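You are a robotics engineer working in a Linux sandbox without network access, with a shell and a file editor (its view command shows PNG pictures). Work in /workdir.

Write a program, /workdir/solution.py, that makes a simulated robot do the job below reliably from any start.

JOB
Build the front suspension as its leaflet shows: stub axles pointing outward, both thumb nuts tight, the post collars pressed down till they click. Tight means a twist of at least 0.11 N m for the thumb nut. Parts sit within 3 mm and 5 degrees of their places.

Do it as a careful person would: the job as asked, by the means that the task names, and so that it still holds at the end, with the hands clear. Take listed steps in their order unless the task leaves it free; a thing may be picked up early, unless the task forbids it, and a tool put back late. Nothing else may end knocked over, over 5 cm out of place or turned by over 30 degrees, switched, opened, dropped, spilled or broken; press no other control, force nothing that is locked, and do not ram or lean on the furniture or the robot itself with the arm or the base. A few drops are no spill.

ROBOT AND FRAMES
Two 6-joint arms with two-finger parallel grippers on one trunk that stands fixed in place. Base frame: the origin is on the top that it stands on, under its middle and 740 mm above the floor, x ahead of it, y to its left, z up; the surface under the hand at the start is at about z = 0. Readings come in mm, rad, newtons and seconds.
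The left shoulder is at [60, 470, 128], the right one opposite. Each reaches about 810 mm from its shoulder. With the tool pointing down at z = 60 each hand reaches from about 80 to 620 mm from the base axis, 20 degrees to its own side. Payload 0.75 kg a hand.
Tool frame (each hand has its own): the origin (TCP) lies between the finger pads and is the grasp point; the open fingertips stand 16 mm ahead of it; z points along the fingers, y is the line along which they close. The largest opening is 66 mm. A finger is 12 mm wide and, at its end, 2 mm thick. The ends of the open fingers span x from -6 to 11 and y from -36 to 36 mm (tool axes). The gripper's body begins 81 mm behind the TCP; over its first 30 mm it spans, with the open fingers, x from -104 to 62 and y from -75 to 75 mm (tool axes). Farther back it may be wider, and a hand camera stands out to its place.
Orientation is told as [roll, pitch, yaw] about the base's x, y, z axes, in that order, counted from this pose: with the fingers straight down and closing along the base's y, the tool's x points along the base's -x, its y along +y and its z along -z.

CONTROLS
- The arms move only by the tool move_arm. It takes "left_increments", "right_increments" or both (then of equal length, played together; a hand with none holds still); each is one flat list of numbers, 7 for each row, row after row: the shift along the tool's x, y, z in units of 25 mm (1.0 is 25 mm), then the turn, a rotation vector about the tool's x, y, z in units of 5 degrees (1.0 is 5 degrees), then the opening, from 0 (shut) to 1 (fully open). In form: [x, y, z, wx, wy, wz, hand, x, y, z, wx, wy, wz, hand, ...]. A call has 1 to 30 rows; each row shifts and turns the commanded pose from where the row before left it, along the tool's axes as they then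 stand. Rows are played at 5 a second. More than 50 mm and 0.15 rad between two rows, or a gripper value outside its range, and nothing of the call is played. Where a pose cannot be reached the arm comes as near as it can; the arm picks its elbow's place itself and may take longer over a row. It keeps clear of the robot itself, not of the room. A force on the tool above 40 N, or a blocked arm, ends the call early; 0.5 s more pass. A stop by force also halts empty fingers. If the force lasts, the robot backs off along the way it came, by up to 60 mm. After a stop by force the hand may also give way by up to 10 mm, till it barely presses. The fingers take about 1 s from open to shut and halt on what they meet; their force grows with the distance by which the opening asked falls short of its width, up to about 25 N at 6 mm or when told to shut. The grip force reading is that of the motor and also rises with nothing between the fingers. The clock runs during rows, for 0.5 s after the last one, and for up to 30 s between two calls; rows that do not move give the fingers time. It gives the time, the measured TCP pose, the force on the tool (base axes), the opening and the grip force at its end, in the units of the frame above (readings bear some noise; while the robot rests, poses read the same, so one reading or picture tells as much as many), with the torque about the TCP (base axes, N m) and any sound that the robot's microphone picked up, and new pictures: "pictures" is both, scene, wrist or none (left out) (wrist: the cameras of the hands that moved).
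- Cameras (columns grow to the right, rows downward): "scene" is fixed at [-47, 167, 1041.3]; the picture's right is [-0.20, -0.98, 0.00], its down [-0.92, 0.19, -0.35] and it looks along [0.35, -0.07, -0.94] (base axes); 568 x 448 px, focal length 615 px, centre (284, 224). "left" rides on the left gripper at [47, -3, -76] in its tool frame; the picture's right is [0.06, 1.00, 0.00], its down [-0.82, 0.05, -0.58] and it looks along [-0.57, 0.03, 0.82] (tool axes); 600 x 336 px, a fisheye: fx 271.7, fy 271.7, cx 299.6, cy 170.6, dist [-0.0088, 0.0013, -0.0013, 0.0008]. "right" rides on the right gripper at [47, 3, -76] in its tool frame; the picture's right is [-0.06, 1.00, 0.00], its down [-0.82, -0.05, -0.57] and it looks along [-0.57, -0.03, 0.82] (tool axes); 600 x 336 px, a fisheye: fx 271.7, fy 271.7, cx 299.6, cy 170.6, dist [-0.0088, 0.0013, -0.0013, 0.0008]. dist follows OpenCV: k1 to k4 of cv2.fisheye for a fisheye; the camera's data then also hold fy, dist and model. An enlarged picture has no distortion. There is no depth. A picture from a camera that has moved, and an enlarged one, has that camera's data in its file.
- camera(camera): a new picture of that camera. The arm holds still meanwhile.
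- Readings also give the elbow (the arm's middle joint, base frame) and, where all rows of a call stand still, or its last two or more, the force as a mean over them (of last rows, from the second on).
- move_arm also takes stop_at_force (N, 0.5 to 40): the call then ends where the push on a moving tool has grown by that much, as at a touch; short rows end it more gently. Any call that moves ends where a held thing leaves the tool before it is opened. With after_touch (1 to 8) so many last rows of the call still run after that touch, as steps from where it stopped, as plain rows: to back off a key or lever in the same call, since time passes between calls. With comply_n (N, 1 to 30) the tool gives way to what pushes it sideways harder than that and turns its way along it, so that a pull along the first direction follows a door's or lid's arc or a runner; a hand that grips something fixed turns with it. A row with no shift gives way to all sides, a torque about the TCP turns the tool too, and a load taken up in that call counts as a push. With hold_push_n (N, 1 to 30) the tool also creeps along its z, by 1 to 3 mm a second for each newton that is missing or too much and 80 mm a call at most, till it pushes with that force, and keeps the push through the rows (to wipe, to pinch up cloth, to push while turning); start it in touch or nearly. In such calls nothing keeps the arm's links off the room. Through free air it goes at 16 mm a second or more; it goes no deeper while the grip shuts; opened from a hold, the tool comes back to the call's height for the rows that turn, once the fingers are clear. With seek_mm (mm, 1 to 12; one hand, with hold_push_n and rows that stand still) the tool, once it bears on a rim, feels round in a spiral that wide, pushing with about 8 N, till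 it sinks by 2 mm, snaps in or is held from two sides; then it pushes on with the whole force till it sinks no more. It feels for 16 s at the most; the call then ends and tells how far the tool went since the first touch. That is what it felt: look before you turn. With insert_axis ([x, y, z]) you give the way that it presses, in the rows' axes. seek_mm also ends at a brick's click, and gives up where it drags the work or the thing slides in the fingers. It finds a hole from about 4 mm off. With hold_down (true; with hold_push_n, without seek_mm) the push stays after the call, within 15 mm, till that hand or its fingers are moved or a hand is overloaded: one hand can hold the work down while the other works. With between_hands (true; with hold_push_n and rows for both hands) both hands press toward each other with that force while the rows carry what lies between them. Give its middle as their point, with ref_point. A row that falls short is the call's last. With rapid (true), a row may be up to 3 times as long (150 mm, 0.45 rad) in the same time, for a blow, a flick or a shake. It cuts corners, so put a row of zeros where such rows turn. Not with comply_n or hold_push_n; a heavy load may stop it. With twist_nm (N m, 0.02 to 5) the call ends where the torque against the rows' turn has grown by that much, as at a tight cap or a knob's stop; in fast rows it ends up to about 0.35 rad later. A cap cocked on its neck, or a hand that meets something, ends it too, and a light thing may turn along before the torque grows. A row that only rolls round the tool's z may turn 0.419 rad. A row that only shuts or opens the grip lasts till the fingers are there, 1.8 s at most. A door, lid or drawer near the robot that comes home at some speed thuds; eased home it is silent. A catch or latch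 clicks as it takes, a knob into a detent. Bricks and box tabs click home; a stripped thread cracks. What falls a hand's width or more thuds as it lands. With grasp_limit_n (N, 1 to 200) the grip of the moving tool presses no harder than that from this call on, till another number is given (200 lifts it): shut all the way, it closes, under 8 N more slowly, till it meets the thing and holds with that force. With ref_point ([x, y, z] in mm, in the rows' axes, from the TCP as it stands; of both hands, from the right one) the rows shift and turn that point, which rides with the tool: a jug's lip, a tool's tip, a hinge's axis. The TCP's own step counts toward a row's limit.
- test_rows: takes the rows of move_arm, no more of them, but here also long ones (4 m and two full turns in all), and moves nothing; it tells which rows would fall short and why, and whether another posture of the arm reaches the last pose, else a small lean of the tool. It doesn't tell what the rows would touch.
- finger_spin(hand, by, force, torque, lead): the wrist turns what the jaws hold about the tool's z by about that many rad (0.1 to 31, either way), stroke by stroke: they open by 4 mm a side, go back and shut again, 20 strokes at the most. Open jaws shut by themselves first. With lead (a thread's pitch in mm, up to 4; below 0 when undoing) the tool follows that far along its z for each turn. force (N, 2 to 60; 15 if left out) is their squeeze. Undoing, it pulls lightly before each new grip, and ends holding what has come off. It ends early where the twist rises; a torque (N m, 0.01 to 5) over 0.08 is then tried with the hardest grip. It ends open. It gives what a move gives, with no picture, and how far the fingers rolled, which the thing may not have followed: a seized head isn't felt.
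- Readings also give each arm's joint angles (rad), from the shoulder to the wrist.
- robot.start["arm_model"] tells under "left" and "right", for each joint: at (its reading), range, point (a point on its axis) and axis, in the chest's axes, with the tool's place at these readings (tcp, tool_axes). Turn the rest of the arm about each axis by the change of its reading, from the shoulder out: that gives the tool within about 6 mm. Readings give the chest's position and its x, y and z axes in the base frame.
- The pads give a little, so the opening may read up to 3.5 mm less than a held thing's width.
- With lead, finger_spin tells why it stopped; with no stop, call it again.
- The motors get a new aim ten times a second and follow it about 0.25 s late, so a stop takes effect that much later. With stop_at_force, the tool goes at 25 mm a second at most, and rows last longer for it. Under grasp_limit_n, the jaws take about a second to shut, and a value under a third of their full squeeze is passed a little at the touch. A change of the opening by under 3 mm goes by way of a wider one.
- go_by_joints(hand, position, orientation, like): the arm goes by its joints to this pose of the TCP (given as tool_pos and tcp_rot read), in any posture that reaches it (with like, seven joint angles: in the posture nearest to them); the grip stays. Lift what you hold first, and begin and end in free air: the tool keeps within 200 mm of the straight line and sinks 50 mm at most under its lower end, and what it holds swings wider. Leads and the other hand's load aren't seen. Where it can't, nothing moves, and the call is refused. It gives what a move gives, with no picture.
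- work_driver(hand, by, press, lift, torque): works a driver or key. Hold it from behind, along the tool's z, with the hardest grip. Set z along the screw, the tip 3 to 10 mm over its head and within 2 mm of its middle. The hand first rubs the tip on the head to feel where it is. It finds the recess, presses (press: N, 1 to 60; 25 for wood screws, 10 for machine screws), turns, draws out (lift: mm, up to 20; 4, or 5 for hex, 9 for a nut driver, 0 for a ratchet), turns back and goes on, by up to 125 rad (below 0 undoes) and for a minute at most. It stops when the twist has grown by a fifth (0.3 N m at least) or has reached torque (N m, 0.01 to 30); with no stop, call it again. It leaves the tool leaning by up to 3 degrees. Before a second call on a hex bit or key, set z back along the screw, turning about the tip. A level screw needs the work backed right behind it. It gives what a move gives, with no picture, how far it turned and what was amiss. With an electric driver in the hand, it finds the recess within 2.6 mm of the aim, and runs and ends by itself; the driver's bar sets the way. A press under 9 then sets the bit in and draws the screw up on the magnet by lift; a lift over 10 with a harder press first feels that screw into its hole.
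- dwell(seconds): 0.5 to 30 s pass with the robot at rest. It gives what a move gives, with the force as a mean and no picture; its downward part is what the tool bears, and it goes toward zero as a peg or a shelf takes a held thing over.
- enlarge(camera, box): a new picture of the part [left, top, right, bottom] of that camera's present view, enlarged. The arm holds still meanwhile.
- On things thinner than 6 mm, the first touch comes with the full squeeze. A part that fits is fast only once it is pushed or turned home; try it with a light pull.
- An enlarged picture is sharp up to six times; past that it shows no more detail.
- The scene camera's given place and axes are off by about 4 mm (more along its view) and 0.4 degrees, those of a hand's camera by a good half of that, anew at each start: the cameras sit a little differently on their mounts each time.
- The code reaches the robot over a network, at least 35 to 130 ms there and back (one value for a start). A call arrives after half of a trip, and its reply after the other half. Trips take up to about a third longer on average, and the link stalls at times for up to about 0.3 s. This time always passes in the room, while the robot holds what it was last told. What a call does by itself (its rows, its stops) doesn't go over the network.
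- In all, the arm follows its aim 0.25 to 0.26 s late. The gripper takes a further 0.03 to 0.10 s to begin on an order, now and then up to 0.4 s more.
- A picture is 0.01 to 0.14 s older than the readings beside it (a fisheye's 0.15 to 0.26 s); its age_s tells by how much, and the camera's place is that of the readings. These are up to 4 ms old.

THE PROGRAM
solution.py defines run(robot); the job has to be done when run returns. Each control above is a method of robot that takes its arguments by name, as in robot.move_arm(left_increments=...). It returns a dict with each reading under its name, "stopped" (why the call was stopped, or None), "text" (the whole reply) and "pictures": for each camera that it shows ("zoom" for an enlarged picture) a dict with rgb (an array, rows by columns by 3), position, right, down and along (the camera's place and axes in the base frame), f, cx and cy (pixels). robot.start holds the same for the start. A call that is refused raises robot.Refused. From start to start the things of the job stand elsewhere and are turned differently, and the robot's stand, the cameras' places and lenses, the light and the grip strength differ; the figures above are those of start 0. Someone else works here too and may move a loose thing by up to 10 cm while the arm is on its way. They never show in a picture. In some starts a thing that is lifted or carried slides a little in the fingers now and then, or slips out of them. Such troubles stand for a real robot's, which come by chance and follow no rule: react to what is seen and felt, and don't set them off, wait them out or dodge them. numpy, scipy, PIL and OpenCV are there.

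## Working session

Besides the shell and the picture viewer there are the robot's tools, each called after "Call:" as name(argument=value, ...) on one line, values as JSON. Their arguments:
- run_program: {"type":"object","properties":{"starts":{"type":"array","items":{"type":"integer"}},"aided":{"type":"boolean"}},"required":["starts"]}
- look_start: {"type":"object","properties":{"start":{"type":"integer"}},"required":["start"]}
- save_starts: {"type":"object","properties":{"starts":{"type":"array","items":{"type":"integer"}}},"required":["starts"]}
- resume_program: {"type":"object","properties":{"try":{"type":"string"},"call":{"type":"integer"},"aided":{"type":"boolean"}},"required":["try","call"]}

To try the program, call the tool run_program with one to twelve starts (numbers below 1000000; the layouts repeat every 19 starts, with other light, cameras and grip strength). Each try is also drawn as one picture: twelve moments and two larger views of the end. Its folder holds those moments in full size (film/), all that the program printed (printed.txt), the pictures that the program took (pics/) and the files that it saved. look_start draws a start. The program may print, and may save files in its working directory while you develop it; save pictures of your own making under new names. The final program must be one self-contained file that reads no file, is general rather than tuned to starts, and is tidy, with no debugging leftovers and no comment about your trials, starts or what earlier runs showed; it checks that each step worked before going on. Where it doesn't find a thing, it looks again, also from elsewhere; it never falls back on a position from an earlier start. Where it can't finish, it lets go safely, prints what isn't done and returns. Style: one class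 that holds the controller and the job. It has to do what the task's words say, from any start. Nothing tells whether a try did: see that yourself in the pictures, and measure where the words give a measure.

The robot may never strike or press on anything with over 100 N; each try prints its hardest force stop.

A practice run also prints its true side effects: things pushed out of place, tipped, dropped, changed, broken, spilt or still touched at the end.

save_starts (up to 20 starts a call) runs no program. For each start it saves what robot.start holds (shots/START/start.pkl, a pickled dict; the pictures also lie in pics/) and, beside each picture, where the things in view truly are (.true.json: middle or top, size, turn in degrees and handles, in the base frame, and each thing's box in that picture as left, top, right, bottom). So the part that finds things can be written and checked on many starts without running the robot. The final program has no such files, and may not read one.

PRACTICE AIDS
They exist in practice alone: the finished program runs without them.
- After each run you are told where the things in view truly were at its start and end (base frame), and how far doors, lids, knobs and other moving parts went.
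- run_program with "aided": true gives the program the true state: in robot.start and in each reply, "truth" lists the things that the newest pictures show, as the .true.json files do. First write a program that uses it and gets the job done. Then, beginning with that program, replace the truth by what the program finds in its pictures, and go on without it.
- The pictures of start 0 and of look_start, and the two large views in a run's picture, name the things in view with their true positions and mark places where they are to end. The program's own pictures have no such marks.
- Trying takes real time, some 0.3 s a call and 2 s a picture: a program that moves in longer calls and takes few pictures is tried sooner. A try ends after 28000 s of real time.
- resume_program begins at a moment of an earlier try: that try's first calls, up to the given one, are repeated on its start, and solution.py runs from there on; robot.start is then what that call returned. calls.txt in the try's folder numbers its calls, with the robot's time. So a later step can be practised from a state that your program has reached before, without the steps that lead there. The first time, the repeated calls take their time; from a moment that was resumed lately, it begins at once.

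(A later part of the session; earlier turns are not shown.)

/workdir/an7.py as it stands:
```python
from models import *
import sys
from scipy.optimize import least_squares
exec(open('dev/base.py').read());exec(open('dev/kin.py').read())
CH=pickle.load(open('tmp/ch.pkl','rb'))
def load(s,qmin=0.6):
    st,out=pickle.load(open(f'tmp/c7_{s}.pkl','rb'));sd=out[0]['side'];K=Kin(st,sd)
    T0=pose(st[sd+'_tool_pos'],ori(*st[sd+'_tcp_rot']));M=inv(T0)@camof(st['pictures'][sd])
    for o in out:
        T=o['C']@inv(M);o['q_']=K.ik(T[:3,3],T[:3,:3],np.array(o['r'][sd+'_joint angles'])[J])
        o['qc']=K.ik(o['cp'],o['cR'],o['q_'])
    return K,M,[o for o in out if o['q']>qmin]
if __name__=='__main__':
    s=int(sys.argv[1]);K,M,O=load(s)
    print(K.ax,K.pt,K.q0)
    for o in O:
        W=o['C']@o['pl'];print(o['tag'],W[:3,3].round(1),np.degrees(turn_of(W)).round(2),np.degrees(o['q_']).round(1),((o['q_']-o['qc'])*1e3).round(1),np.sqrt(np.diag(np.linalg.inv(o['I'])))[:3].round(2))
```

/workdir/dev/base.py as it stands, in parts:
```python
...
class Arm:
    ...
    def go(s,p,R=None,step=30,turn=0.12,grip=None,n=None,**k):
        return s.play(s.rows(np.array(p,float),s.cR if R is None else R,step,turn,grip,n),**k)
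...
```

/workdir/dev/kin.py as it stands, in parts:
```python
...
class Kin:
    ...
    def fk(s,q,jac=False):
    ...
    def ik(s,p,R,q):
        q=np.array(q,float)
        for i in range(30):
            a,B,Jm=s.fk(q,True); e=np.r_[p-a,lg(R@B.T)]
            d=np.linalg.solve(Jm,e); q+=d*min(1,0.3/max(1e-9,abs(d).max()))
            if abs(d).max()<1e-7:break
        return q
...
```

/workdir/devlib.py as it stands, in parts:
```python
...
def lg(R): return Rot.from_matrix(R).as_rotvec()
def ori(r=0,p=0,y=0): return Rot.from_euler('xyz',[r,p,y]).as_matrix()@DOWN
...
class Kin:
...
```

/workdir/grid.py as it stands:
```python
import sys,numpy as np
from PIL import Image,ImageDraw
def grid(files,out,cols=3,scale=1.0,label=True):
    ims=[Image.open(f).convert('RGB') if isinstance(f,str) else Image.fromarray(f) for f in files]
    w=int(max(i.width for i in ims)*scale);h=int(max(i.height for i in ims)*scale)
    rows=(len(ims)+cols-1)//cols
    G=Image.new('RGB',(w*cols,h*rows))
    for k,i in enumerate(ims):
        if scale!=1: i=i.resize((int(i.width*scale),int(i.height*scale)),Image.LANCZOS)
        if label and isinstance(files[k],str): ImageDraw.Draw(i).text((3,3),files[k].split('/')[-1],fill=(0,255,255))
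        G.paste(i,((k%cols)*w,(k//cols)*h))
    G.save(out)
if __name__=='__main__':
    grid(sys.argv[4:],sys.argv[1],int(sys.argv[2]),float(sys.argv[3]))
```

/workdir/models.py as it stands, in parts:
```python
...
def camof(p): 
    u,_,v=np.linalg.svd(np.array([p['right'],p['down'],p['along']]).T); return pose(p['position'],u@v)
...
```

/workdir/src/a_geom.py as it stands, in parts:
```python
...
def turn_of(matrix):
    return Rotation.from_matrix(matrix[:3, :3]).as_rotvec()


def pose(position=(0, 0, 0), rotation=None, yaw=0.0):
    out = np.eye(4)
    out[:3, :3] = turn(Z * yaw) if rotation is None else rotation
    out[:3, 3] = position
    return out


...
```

View /workdir/tmp/b.png

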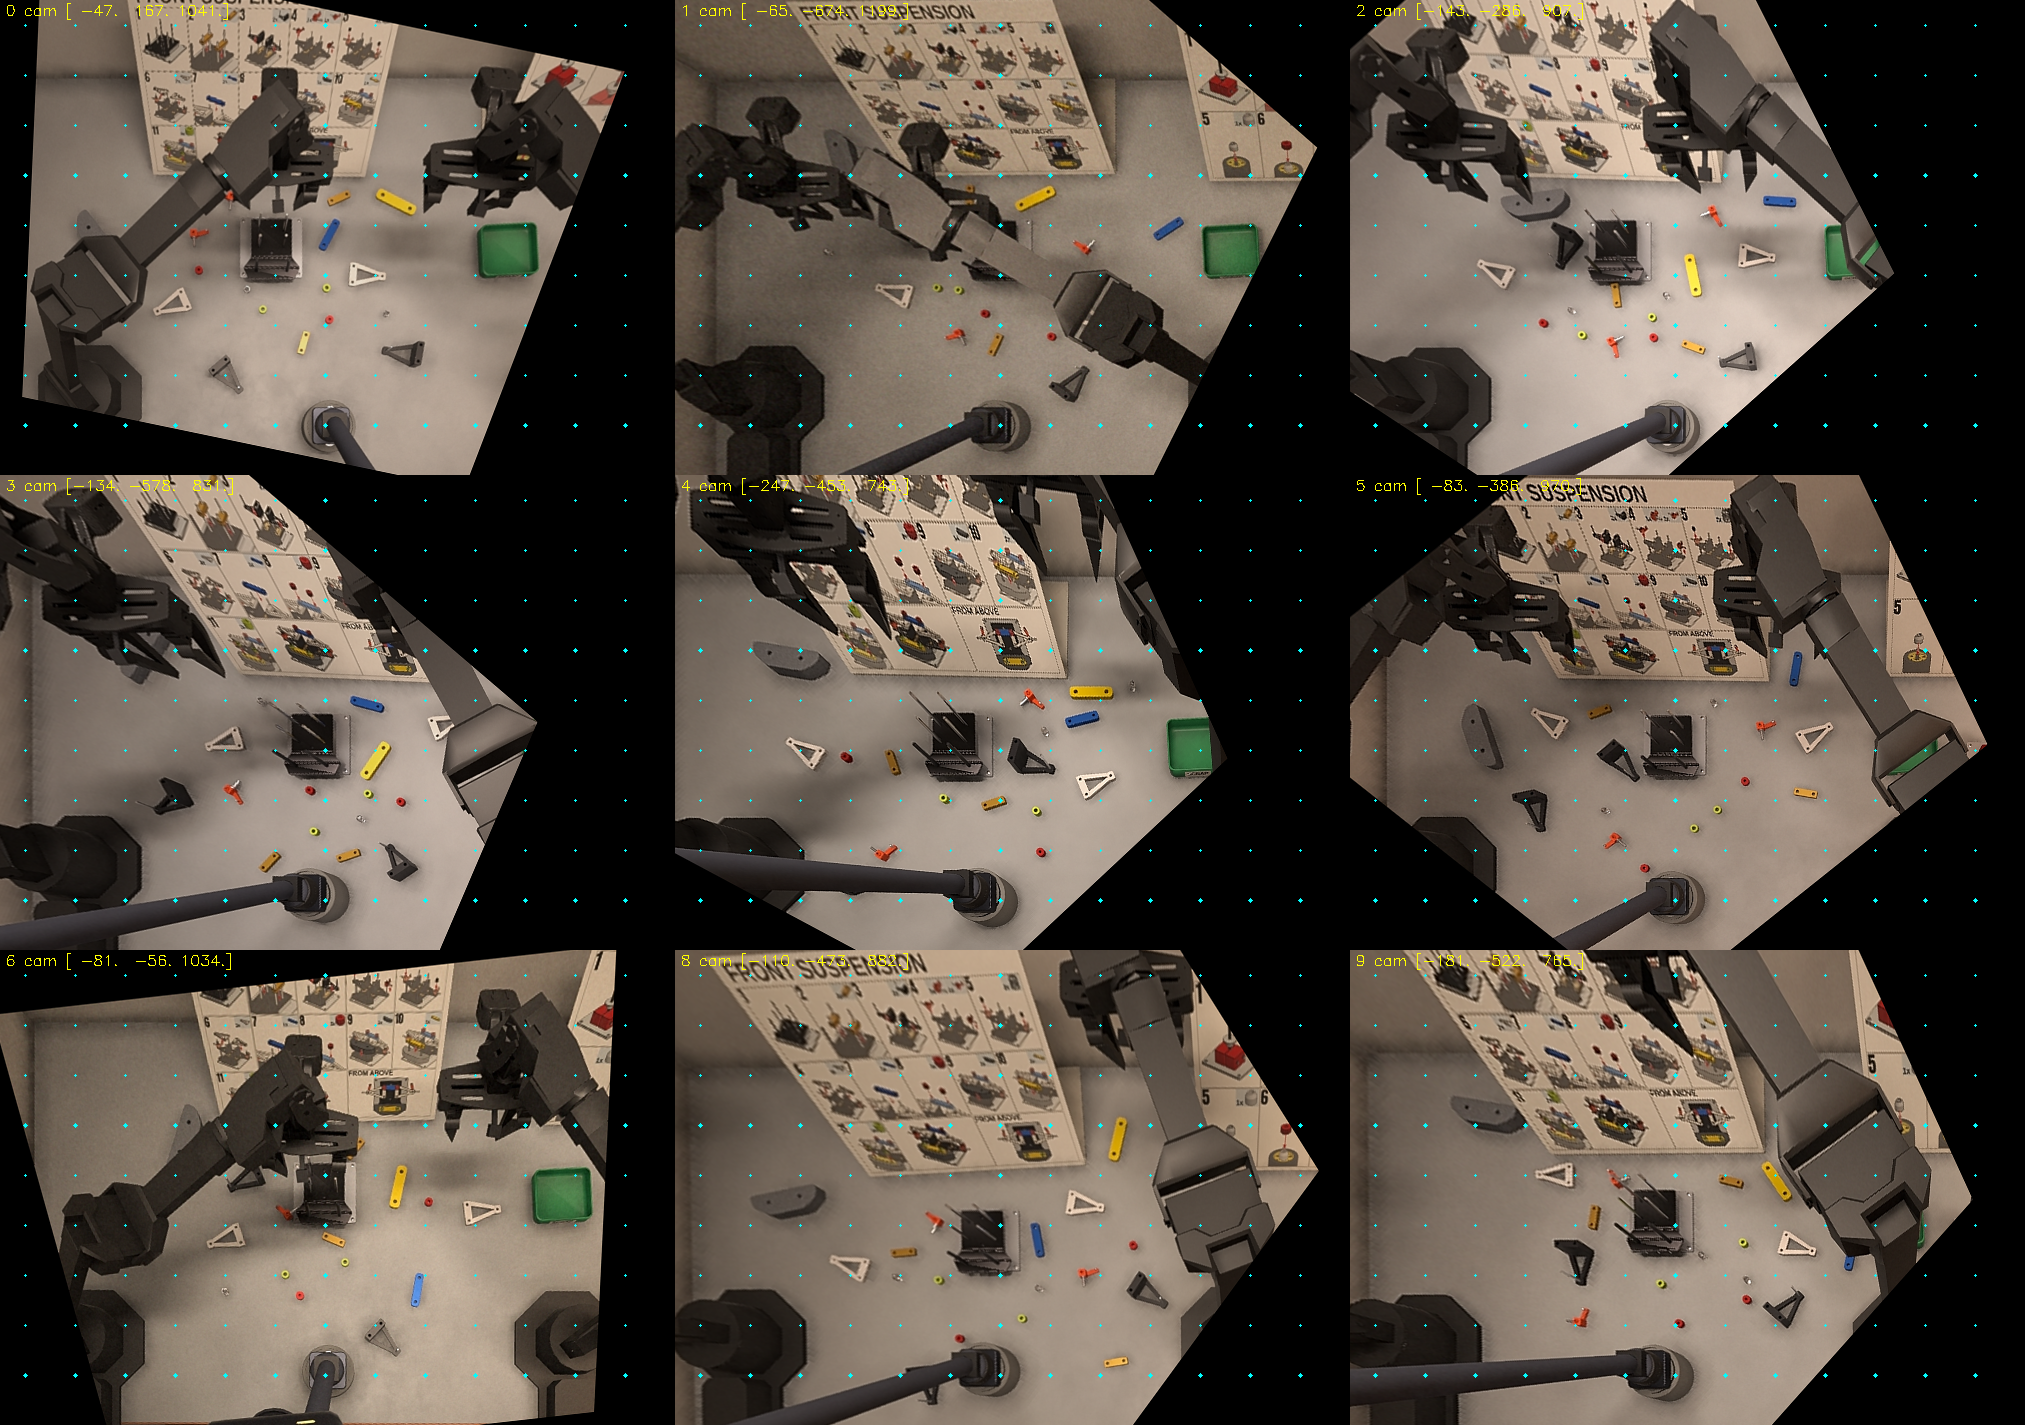

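View /workdir/tmp/a.png

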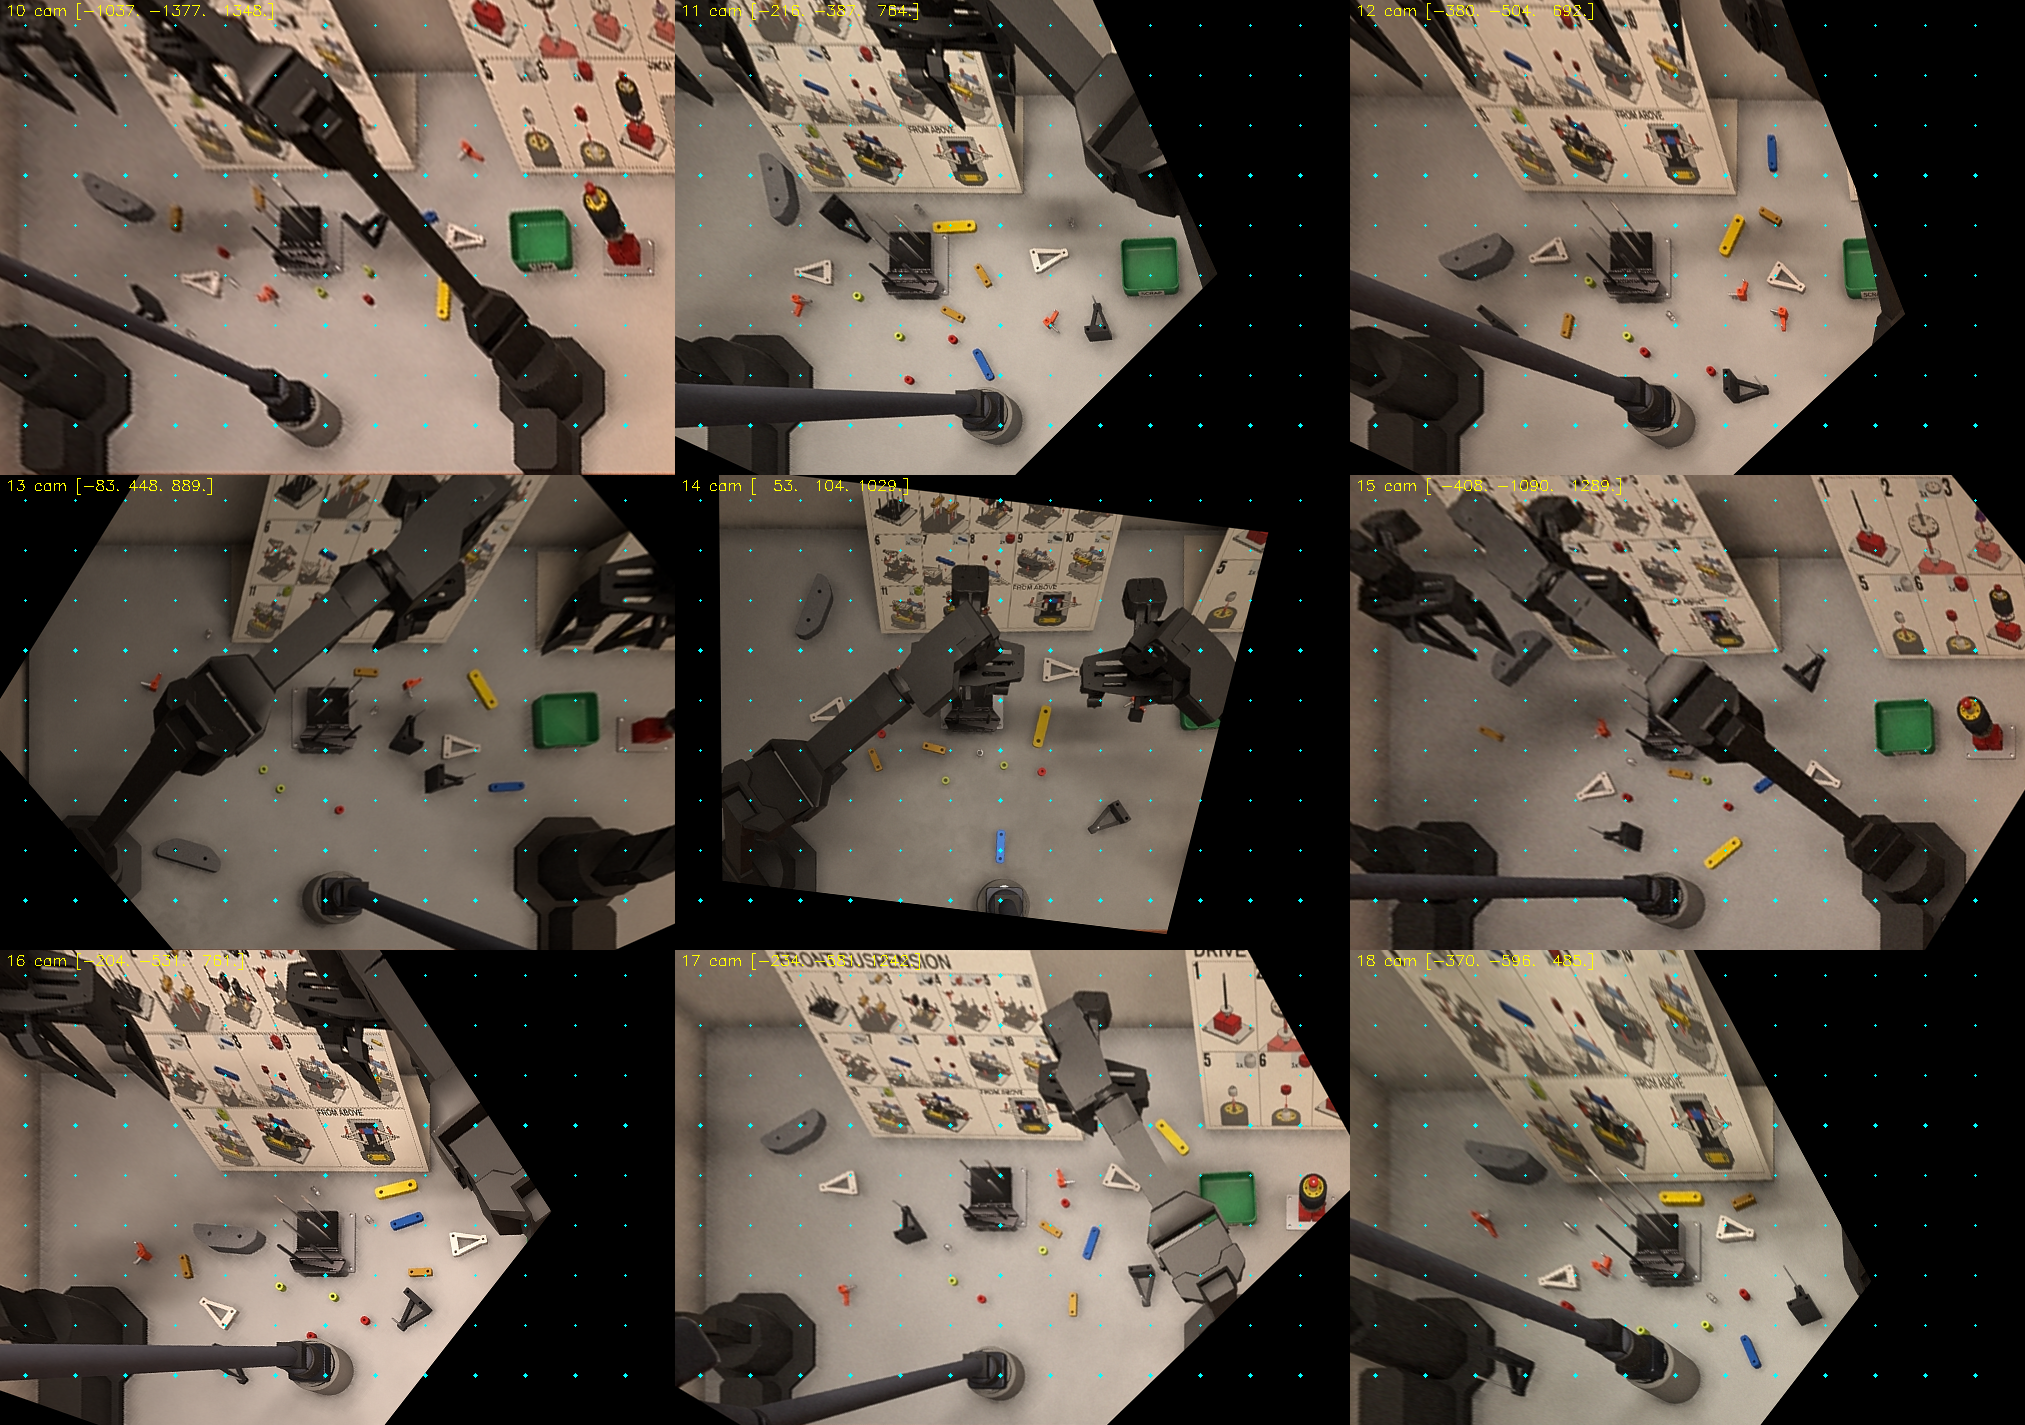

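```bash
cd /workdir; python - <<'E'
from an7 import *
from grid import grid
K,M,O=load(7,0)
for o in O[:20]:
    r=o['r0'];p=np.array(r['right_tool_pos']);print(o['tag'],(p-o['cp']).round(1),np.degrees(o['qc'][2]).round(1),np.degrees(o['q_'][2]).round(1),np.degrees(r['right_joint angles'][3]).round(1),r['stopped'],'|',r['text'].split('\n')[0][:230])
log=pickle.load(open('runs/006_start2/log.pkl','rb'))
F=[l for l in log if l[0]=='finger'];print(len(F))
d=pickle.load(open('runs/007_start0/log.pkl','rb'))[1]
grid([l[5]['rgb'] for l in F][:6]+[np.uint8((l[5]['rgb']/255.)**0.55*255) for l in d if l[0]=='finger'][1:],'tmp/a.png',3)
E
```

```text
c [ -1.4 -12.7   8.9] 12.7 12.7 12.4 None | time_s: 6.4
c [ -3.1  -8.9 -11.4] 32.2 36.8 37.7 None | time_s: 8.8
c [-3.3 -9.7  9.8] 26.3 31.3 33.0 None | time_s: 11.2
c [-4.2 -9.   4.9] 9.8 9.8 14.0 None | time_s: 13.8
c [-1.7 -9.1  4.6] 10.0 16.6 20.1 None | time_s: 16.4
c [ -7.3  -8.7 -16.9] 34.2 42.0 42.9 None | time_s: 19.2
c [ -4.7  -9.8 -14.9] 33.7 41.4 42.4 None | time_s: 21.7
c [ -4.4 -13.2   5.2] 29.1 38.4 39.5 None | time_s: 24.1
c [ -2.3 -11.7   3. ] 16.1 16.1 18.2 None | time_s: 26.6
c [ -3.8  -9.1 -18. ] -4.7 26.8 26.9 None | time_s: 29.2
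c [ -2.4  -6.5 -14.9] 38.2 44.1 43.5 None | time_s: 31.4
c [-5.9 -9.9  4.6] -4.1 28.1 28.3 None | time_s: 34.0
c [ -8.2  -8.6 -15.7] 33.4 43.0 42.5 None | time_s: 36.4
c [ -4.1  -7.9 -16. ] 49.6 53.9 53.5 None | time_s: 39.0
c [-5.5 -9.1  5. ] 30.2 39.8 39.6 None | time_s: 41.4
c [ -2.3  -7.  -16.6] 32.4 40.7 39.8 None | time_s: 44.0
c [-3.1 -9.7  5.7] 31.5 40.5 39.7 None | time_s: 46.5
c [-5. -9. -8.] 18.6 18.6 13.7 None | time_s: 49.0
j [ -5.8  -7.6 -30.2] 29.7 50.3 50.2 None | time_s: 53.2
j0 [ -4.   -9.5 -29.8] 29.7 50.2 50.4 None | time_s: 55.8
10
```

View /workdir/tmp/a.png

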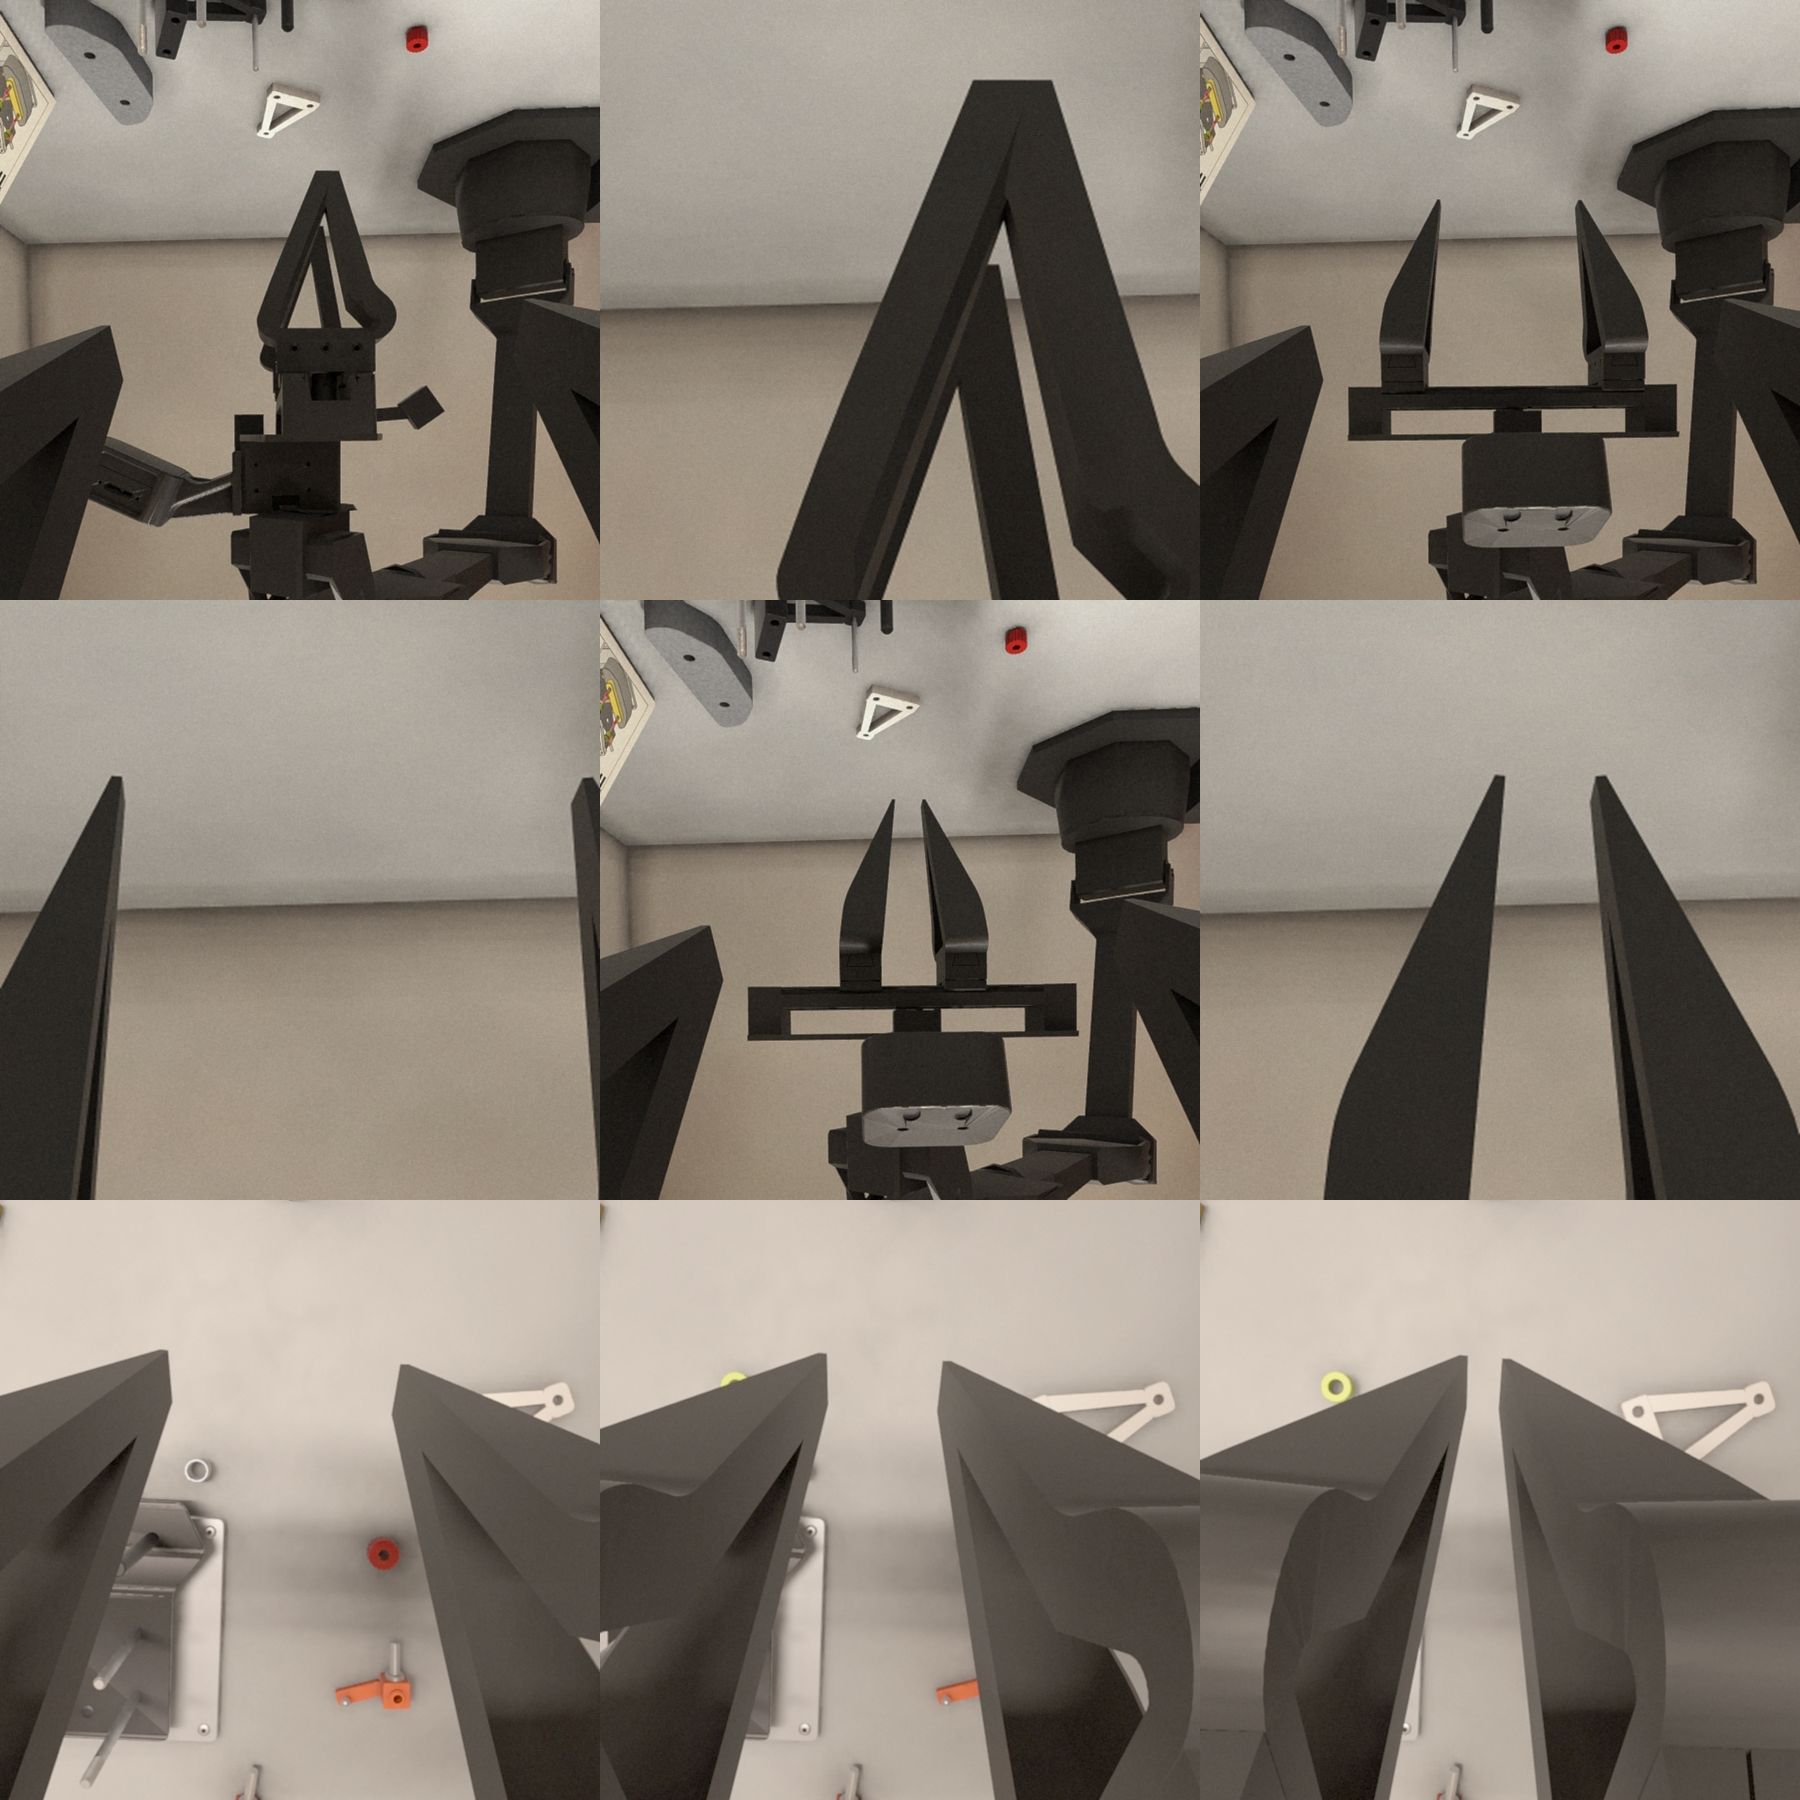

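```bash
cd /workdir; python - <<'E'
from an7 import *
from grid import grid
K,M,O=load(7,0)
print(O[0]['r0']['text']);print(O[0]['r0'].keys())
grid([f'shots/{i}/pics/000_{s}.png' for i in (0,13,18) for s in('left','right')],'tmp/a.png',2)
s=pickle.load(open('shots/0/start.pkl','rb'));print(s['arm_model']['left']);print({k:v for k,v in s['pictures']['left'].items() if k!='rgb'})
for i in range(0,19,3):
    s=pickle.load(open(f'shots/{i}/start.pkl','rb'))
    for sd in('left','right'):
        T0=pose(s[sd+'_tool_pos'],ori(*s[sd+'_tcp_rot']));M=inv(T0)@camof(s['pictures'][sd]);K=Kin(s,sd)
        print(i,sd,M[:3,3],np.degrees(turn_of(M)),round(s['pictures'][sd]['f'],1),s['pictures'][sd]['cx'],s['pictures'][sd]['cy'],K.tcp-T0[:3,3],np.degrees(lg(K.R0@T0[:3,:3].T)),s['chest position'])
E
```

```text
time_s: 6.4
left_tool_pos: [303.6, 400.4, 297.7]
left_tcp_rot: [-0.007, 0.007, 0.003]
left_force: [5.6, -1.5, 2.7]
left_torque: [-0.02, -0.21, 0.07]
left_grip_width: 66.0
left_gripper_force: 0.0
left_joint angles: [0.272, -0.321, 0.0, 1.67, 0.009, 1.798, 0.276]
left_elbow: [22.9, 479.9, 431.7]
right_tool_pos: [358.7, 3.5, 173.2]
right_tcp_rot: [-0.01, -0.043, 2.082]
right_force: [-1.2, -1.6, 1.4]
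right_torque: [-0.2, 0.02, -0.05]
right_grip_width: 66.0
right_gripper_force: 0.0
right_joint angles: [0.997, 0.948, 0.0, 0.216, 0.037, 1.948, -1.073]
right_elbow: [211.0, -235.9, 255.1]
right hand out of reach, approached as far as the arm can: row 18 (row 18: the arm is stretched; short by 4.0 mm and 0.035 rad)
right joints allow a turn about the tool's z of: [4.014, -1.92]
chest position: [-0.1, -0.0, 128.1]
chest axes: [[1.0, 0.0, 0.0], [0.0, 1.0, 0.0], [0.0, 0.0, 1.0]]
dict_keys(['stopped', 'text', 'time_s', 'left_tool_pos', 'left_tcp_rot', 'left_force', 'left_torque', 'left_grip_width', 'left_gripper_force', 'left_joint angles', 'left_elbow', 'right_tool_pos', 'right_tcp_rot', 'right_force', 'right_torque', 'right_grip_width', 'right_gripper_force', 'right_joint angles', 'right_elbow', 'right hand out of reach, approached as far as the arm can', "right joints allow a turn about the tool's z of", 'chest position', 'chest axes'])
{'at': [0.90792, 0.32847, 0.0, 1.0465, 0.00052, 1.77849, 0.90652], 'range': [[-3.05433, 3.05433], [-1.81514, 1.22173], [0.0, 0.0], [0.03491, 3.10669], [-3.05433, 3.05433], [-1.8326, 2.19911], [-3.05433, 3.05433]], 'point': [[60.0, 470.0, -48.0], [60.0, 470.0, 0.0], [60.0, 470.0, 0.0], [154.2, 349.3, 264.8], [274.9, 194.7, 303.7], [335.3, 117.3, 323.2], [334.5, 118.3, 218.4]], 'axis': [[0.0, 0.0, -1.0], [0.7883, 0.6153, 0.0], [0.0, 0.0, 0.0], [0.7883, 0.6153, 0.0], [-0.6036, 0.7732, -0.1946], [0.7883, 0.6153, -0.0005], [0.0077, -0.009, 0.9999]], 'slides': [False, False, False, False, False, False, False], 'tcp': [333.8, 119.1, 123.4], 'tool_axes': [[-1.0, 0.0007, 0.0069], [0.0007, 1.0, 0.009], [-0.0069, 0.009, -0.9999]]}
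{'position': array([287.2, 115.8, 328.1]), 'right': array([-0.061,  0.998,  0.01 ]), 'down': array([0.821, 0.044, 0.569]), 'along': array([ 0.568,  0.043, -0.822]), 'f': 271.7, 'cx': 299.6, 'cy': 170.6, 'fy': 271.7, 'dist': array([-0.009,  0.001, -0.001,  0.001]), 'model': 'fisheye', 'age_s': 0.21}
0 left [ 47.136  -2.612 -76.499] [-28.083 -26.397  83.574] 271.7 299.6 170.6 [0.  0.  0.1] [-0.    -0.006 -0.038] [0.0, 0.1, 128.1]
0 right [ 47.829   2.094 -75.498] [-26.885 -28.457  90.142] 271.7 299.6 170.6 [ 0.  -0.3 -0.1] [0.023 0.017 0.003] [0.0, 0.1, 128.1]
3 left [ 47.082  -2.885 -76.306] [-28.091 -26.399  83.648] 271.7 299.6 170.6 [ 0.  -0.2  0. ] [ 0.046  0.029 -0.021] [0.2, 0.0, 128.1]
3 right [ 47.526   2.391 -75.679] [-26.864 -28.506  90.196] 271.7 299.6 170.6 [-0.1  0.   0.1] [ 0.003  0.017 -0.007] [0.2, 0.0, 128.1]
6 left [ 46.936  -2.529 -76.516] [-28.144 -26.513  83.642] 271.7 299.6 170.6 [0.  0.  0.1] [-0.046 -0.028 -0.046] [0.1, 0.0, 128.0]
6 right [ 47.929   3.321 -75.499] [-27.007 -28.489  90.19 ] 271.7 299.6 170.6 [0. 0. 0.] [ 0.046 -0.023  0.03 ] [0.1, 0.0, 128.0]
9 left [ 47.041  -3.155 -76.179] [-28.053 -26.513  83.716] 271.7 299.6 170.6 [ 0.2 -0.2 -0.1] [ 0.023  0.029 -0.011] [-0.0, -0.1, 128.0]
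9 right [ 46.529   2.272 -75.494] [-26.844 -28.644  90.317] 271.7 299.6 170.6 [-0.1 -0.1  0. ] [-0.    -0.009 -0.041] [-0.0, -0.1, 128.0]
12 left [ 46.836  -3.083 -76.417] [-28.111 -26.436  83.558] 271.7 299.6 170.6 [0.1 0.1 0. ] [-0.029 -0.023  0.002] [0.0, -0.0, 128.0]
12 right [ 46.071   2.713 -75.398] [-26.877 -28.424  90.189] 271.7 299.6 170.6 [ 0.  -0.1 -0.1] [ 0.006  0.052 -0.016] [0.0, -0.0, 128.0]
15 left [ 46.909  -2.665 -75.961] [-28.077 -26.532  83.591] 271.7 299.6 170.6 [ 0.1  0.  -0.2] [-0.057  0.    -0.04 ] [-0.0, 0.0, 128.0]
15 right [ 47.07    3.764 -75.594] [-26.922 -28.589  90.18 ] 271.7 299.6 170.6 [0.  0.1 0.1] [-0.003 -0.005 -0.012] [-0.0, 0.0, 128.0]
18 left [ 46.966  -2.984 -76.375] [-28.089 -26.499  83.633] 271.7 299.6 170.6 [ 0.1 -0.1  0.1] [-0.017 -0.017  0.021] [-0.1, -0.2, 128.1]
18 right [ 47.223   2.011 -75.587] [-26.938 -28.577  90.276] 271.7 299.6 170.6 [-0.1  0.   0. ] [ 0.038 -0.045 -0.016] [-0.1, -0.2, 128.1]
```

View /workdir/tmp/a.png

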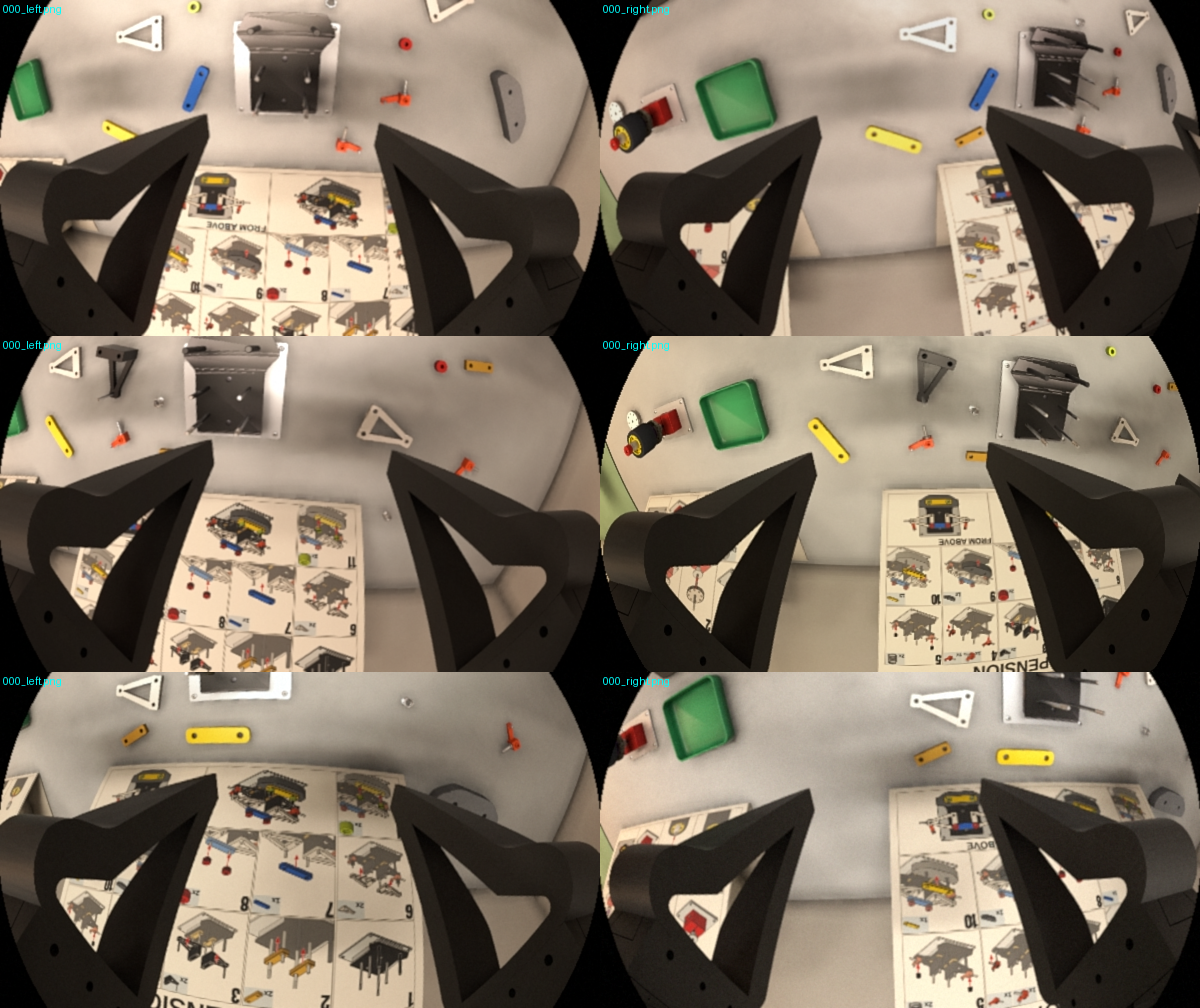

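```bash
cd /workdir; cat dev/base.py dev/kin.py > solution.py; cat >> solution.py <<'E'
def run(robot):
    t0=time.time();side='left'
    L=Arm(robot,side);Rr=Arm(robot,'right');K=Kin(robot.start,side)
    Rr.go([300,-400,300],ori());P0=np.array([330,40,170.]);R0=ori(0,0,-0.3);L.go(P0,R0)
    q0=K.ik(P0,R0,L.q[J]);log=[];rng=np.random.default_rng(0)
    def play(qs,tag):
        rows=[]
        for q in qs: rows+=L.rows(*K.fk(q),n=1)
        L.play(rows);q=K.ik(L.p,L.R,L.q[J]);log.append((tag,qs[-1].copy(),q,L.p-L.cp));return q
    band=np.array([3.5,20,6,5,6,6])*1e-3
    for k in range(12):
        p=P0+rng.uniform(-2,2,3)*[1,1,0]
        play([K.ik(p+[0,0,z],R0,q0) for z in (15,35,35,28,21,14,8,4,0,0,0)],'A')
    for k in range(12):
        q=q0+rng.uniform(-4,4,6)*1e-3
        play([q+a*band for a in (2.4,2.4,-2,-2,1.6,1.6,-1.3,-1.3,1.1,1.1,-0.9,-0.9,0.6,0.6,0,0)],'B')
    for k in range(12):
        q=q0+rng.uniform(-4,4,6)*1e-3
        play([q+a*band for a in (4,-3.5,3,-2.6,2.3,-2,1.8,-1.6,1.4,-1.2,1,-0.7,0.4,0,0)],'B2')
    for k in range(12):
        q=q0+rng.uniform(-4,4,6)*1e-3;back=2*band+0.016
        play([q-a*back for a in (1,1,1,0.6,0.3,0,0,0)],'D')
    for k in range(12):
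        q=q0+rng.uniform(-4,4,6)*1e-3;back=2*band+0.016
        play([q-a*back for a in (1,1,1,0,0,0)],'D2')
    q=q0.copy();play([q]*3,'E')
    for sg in (1,-1):
        for k in range(18):
            q=q+sg*np.array([1,3,2,1.5,1.5,1.5])*1e-3;play([q,q],'E')
    pickle.dump(log,open('log.pkl','wb'));print('wall',time.time()-t0)
E
```

```text
(no output)
```

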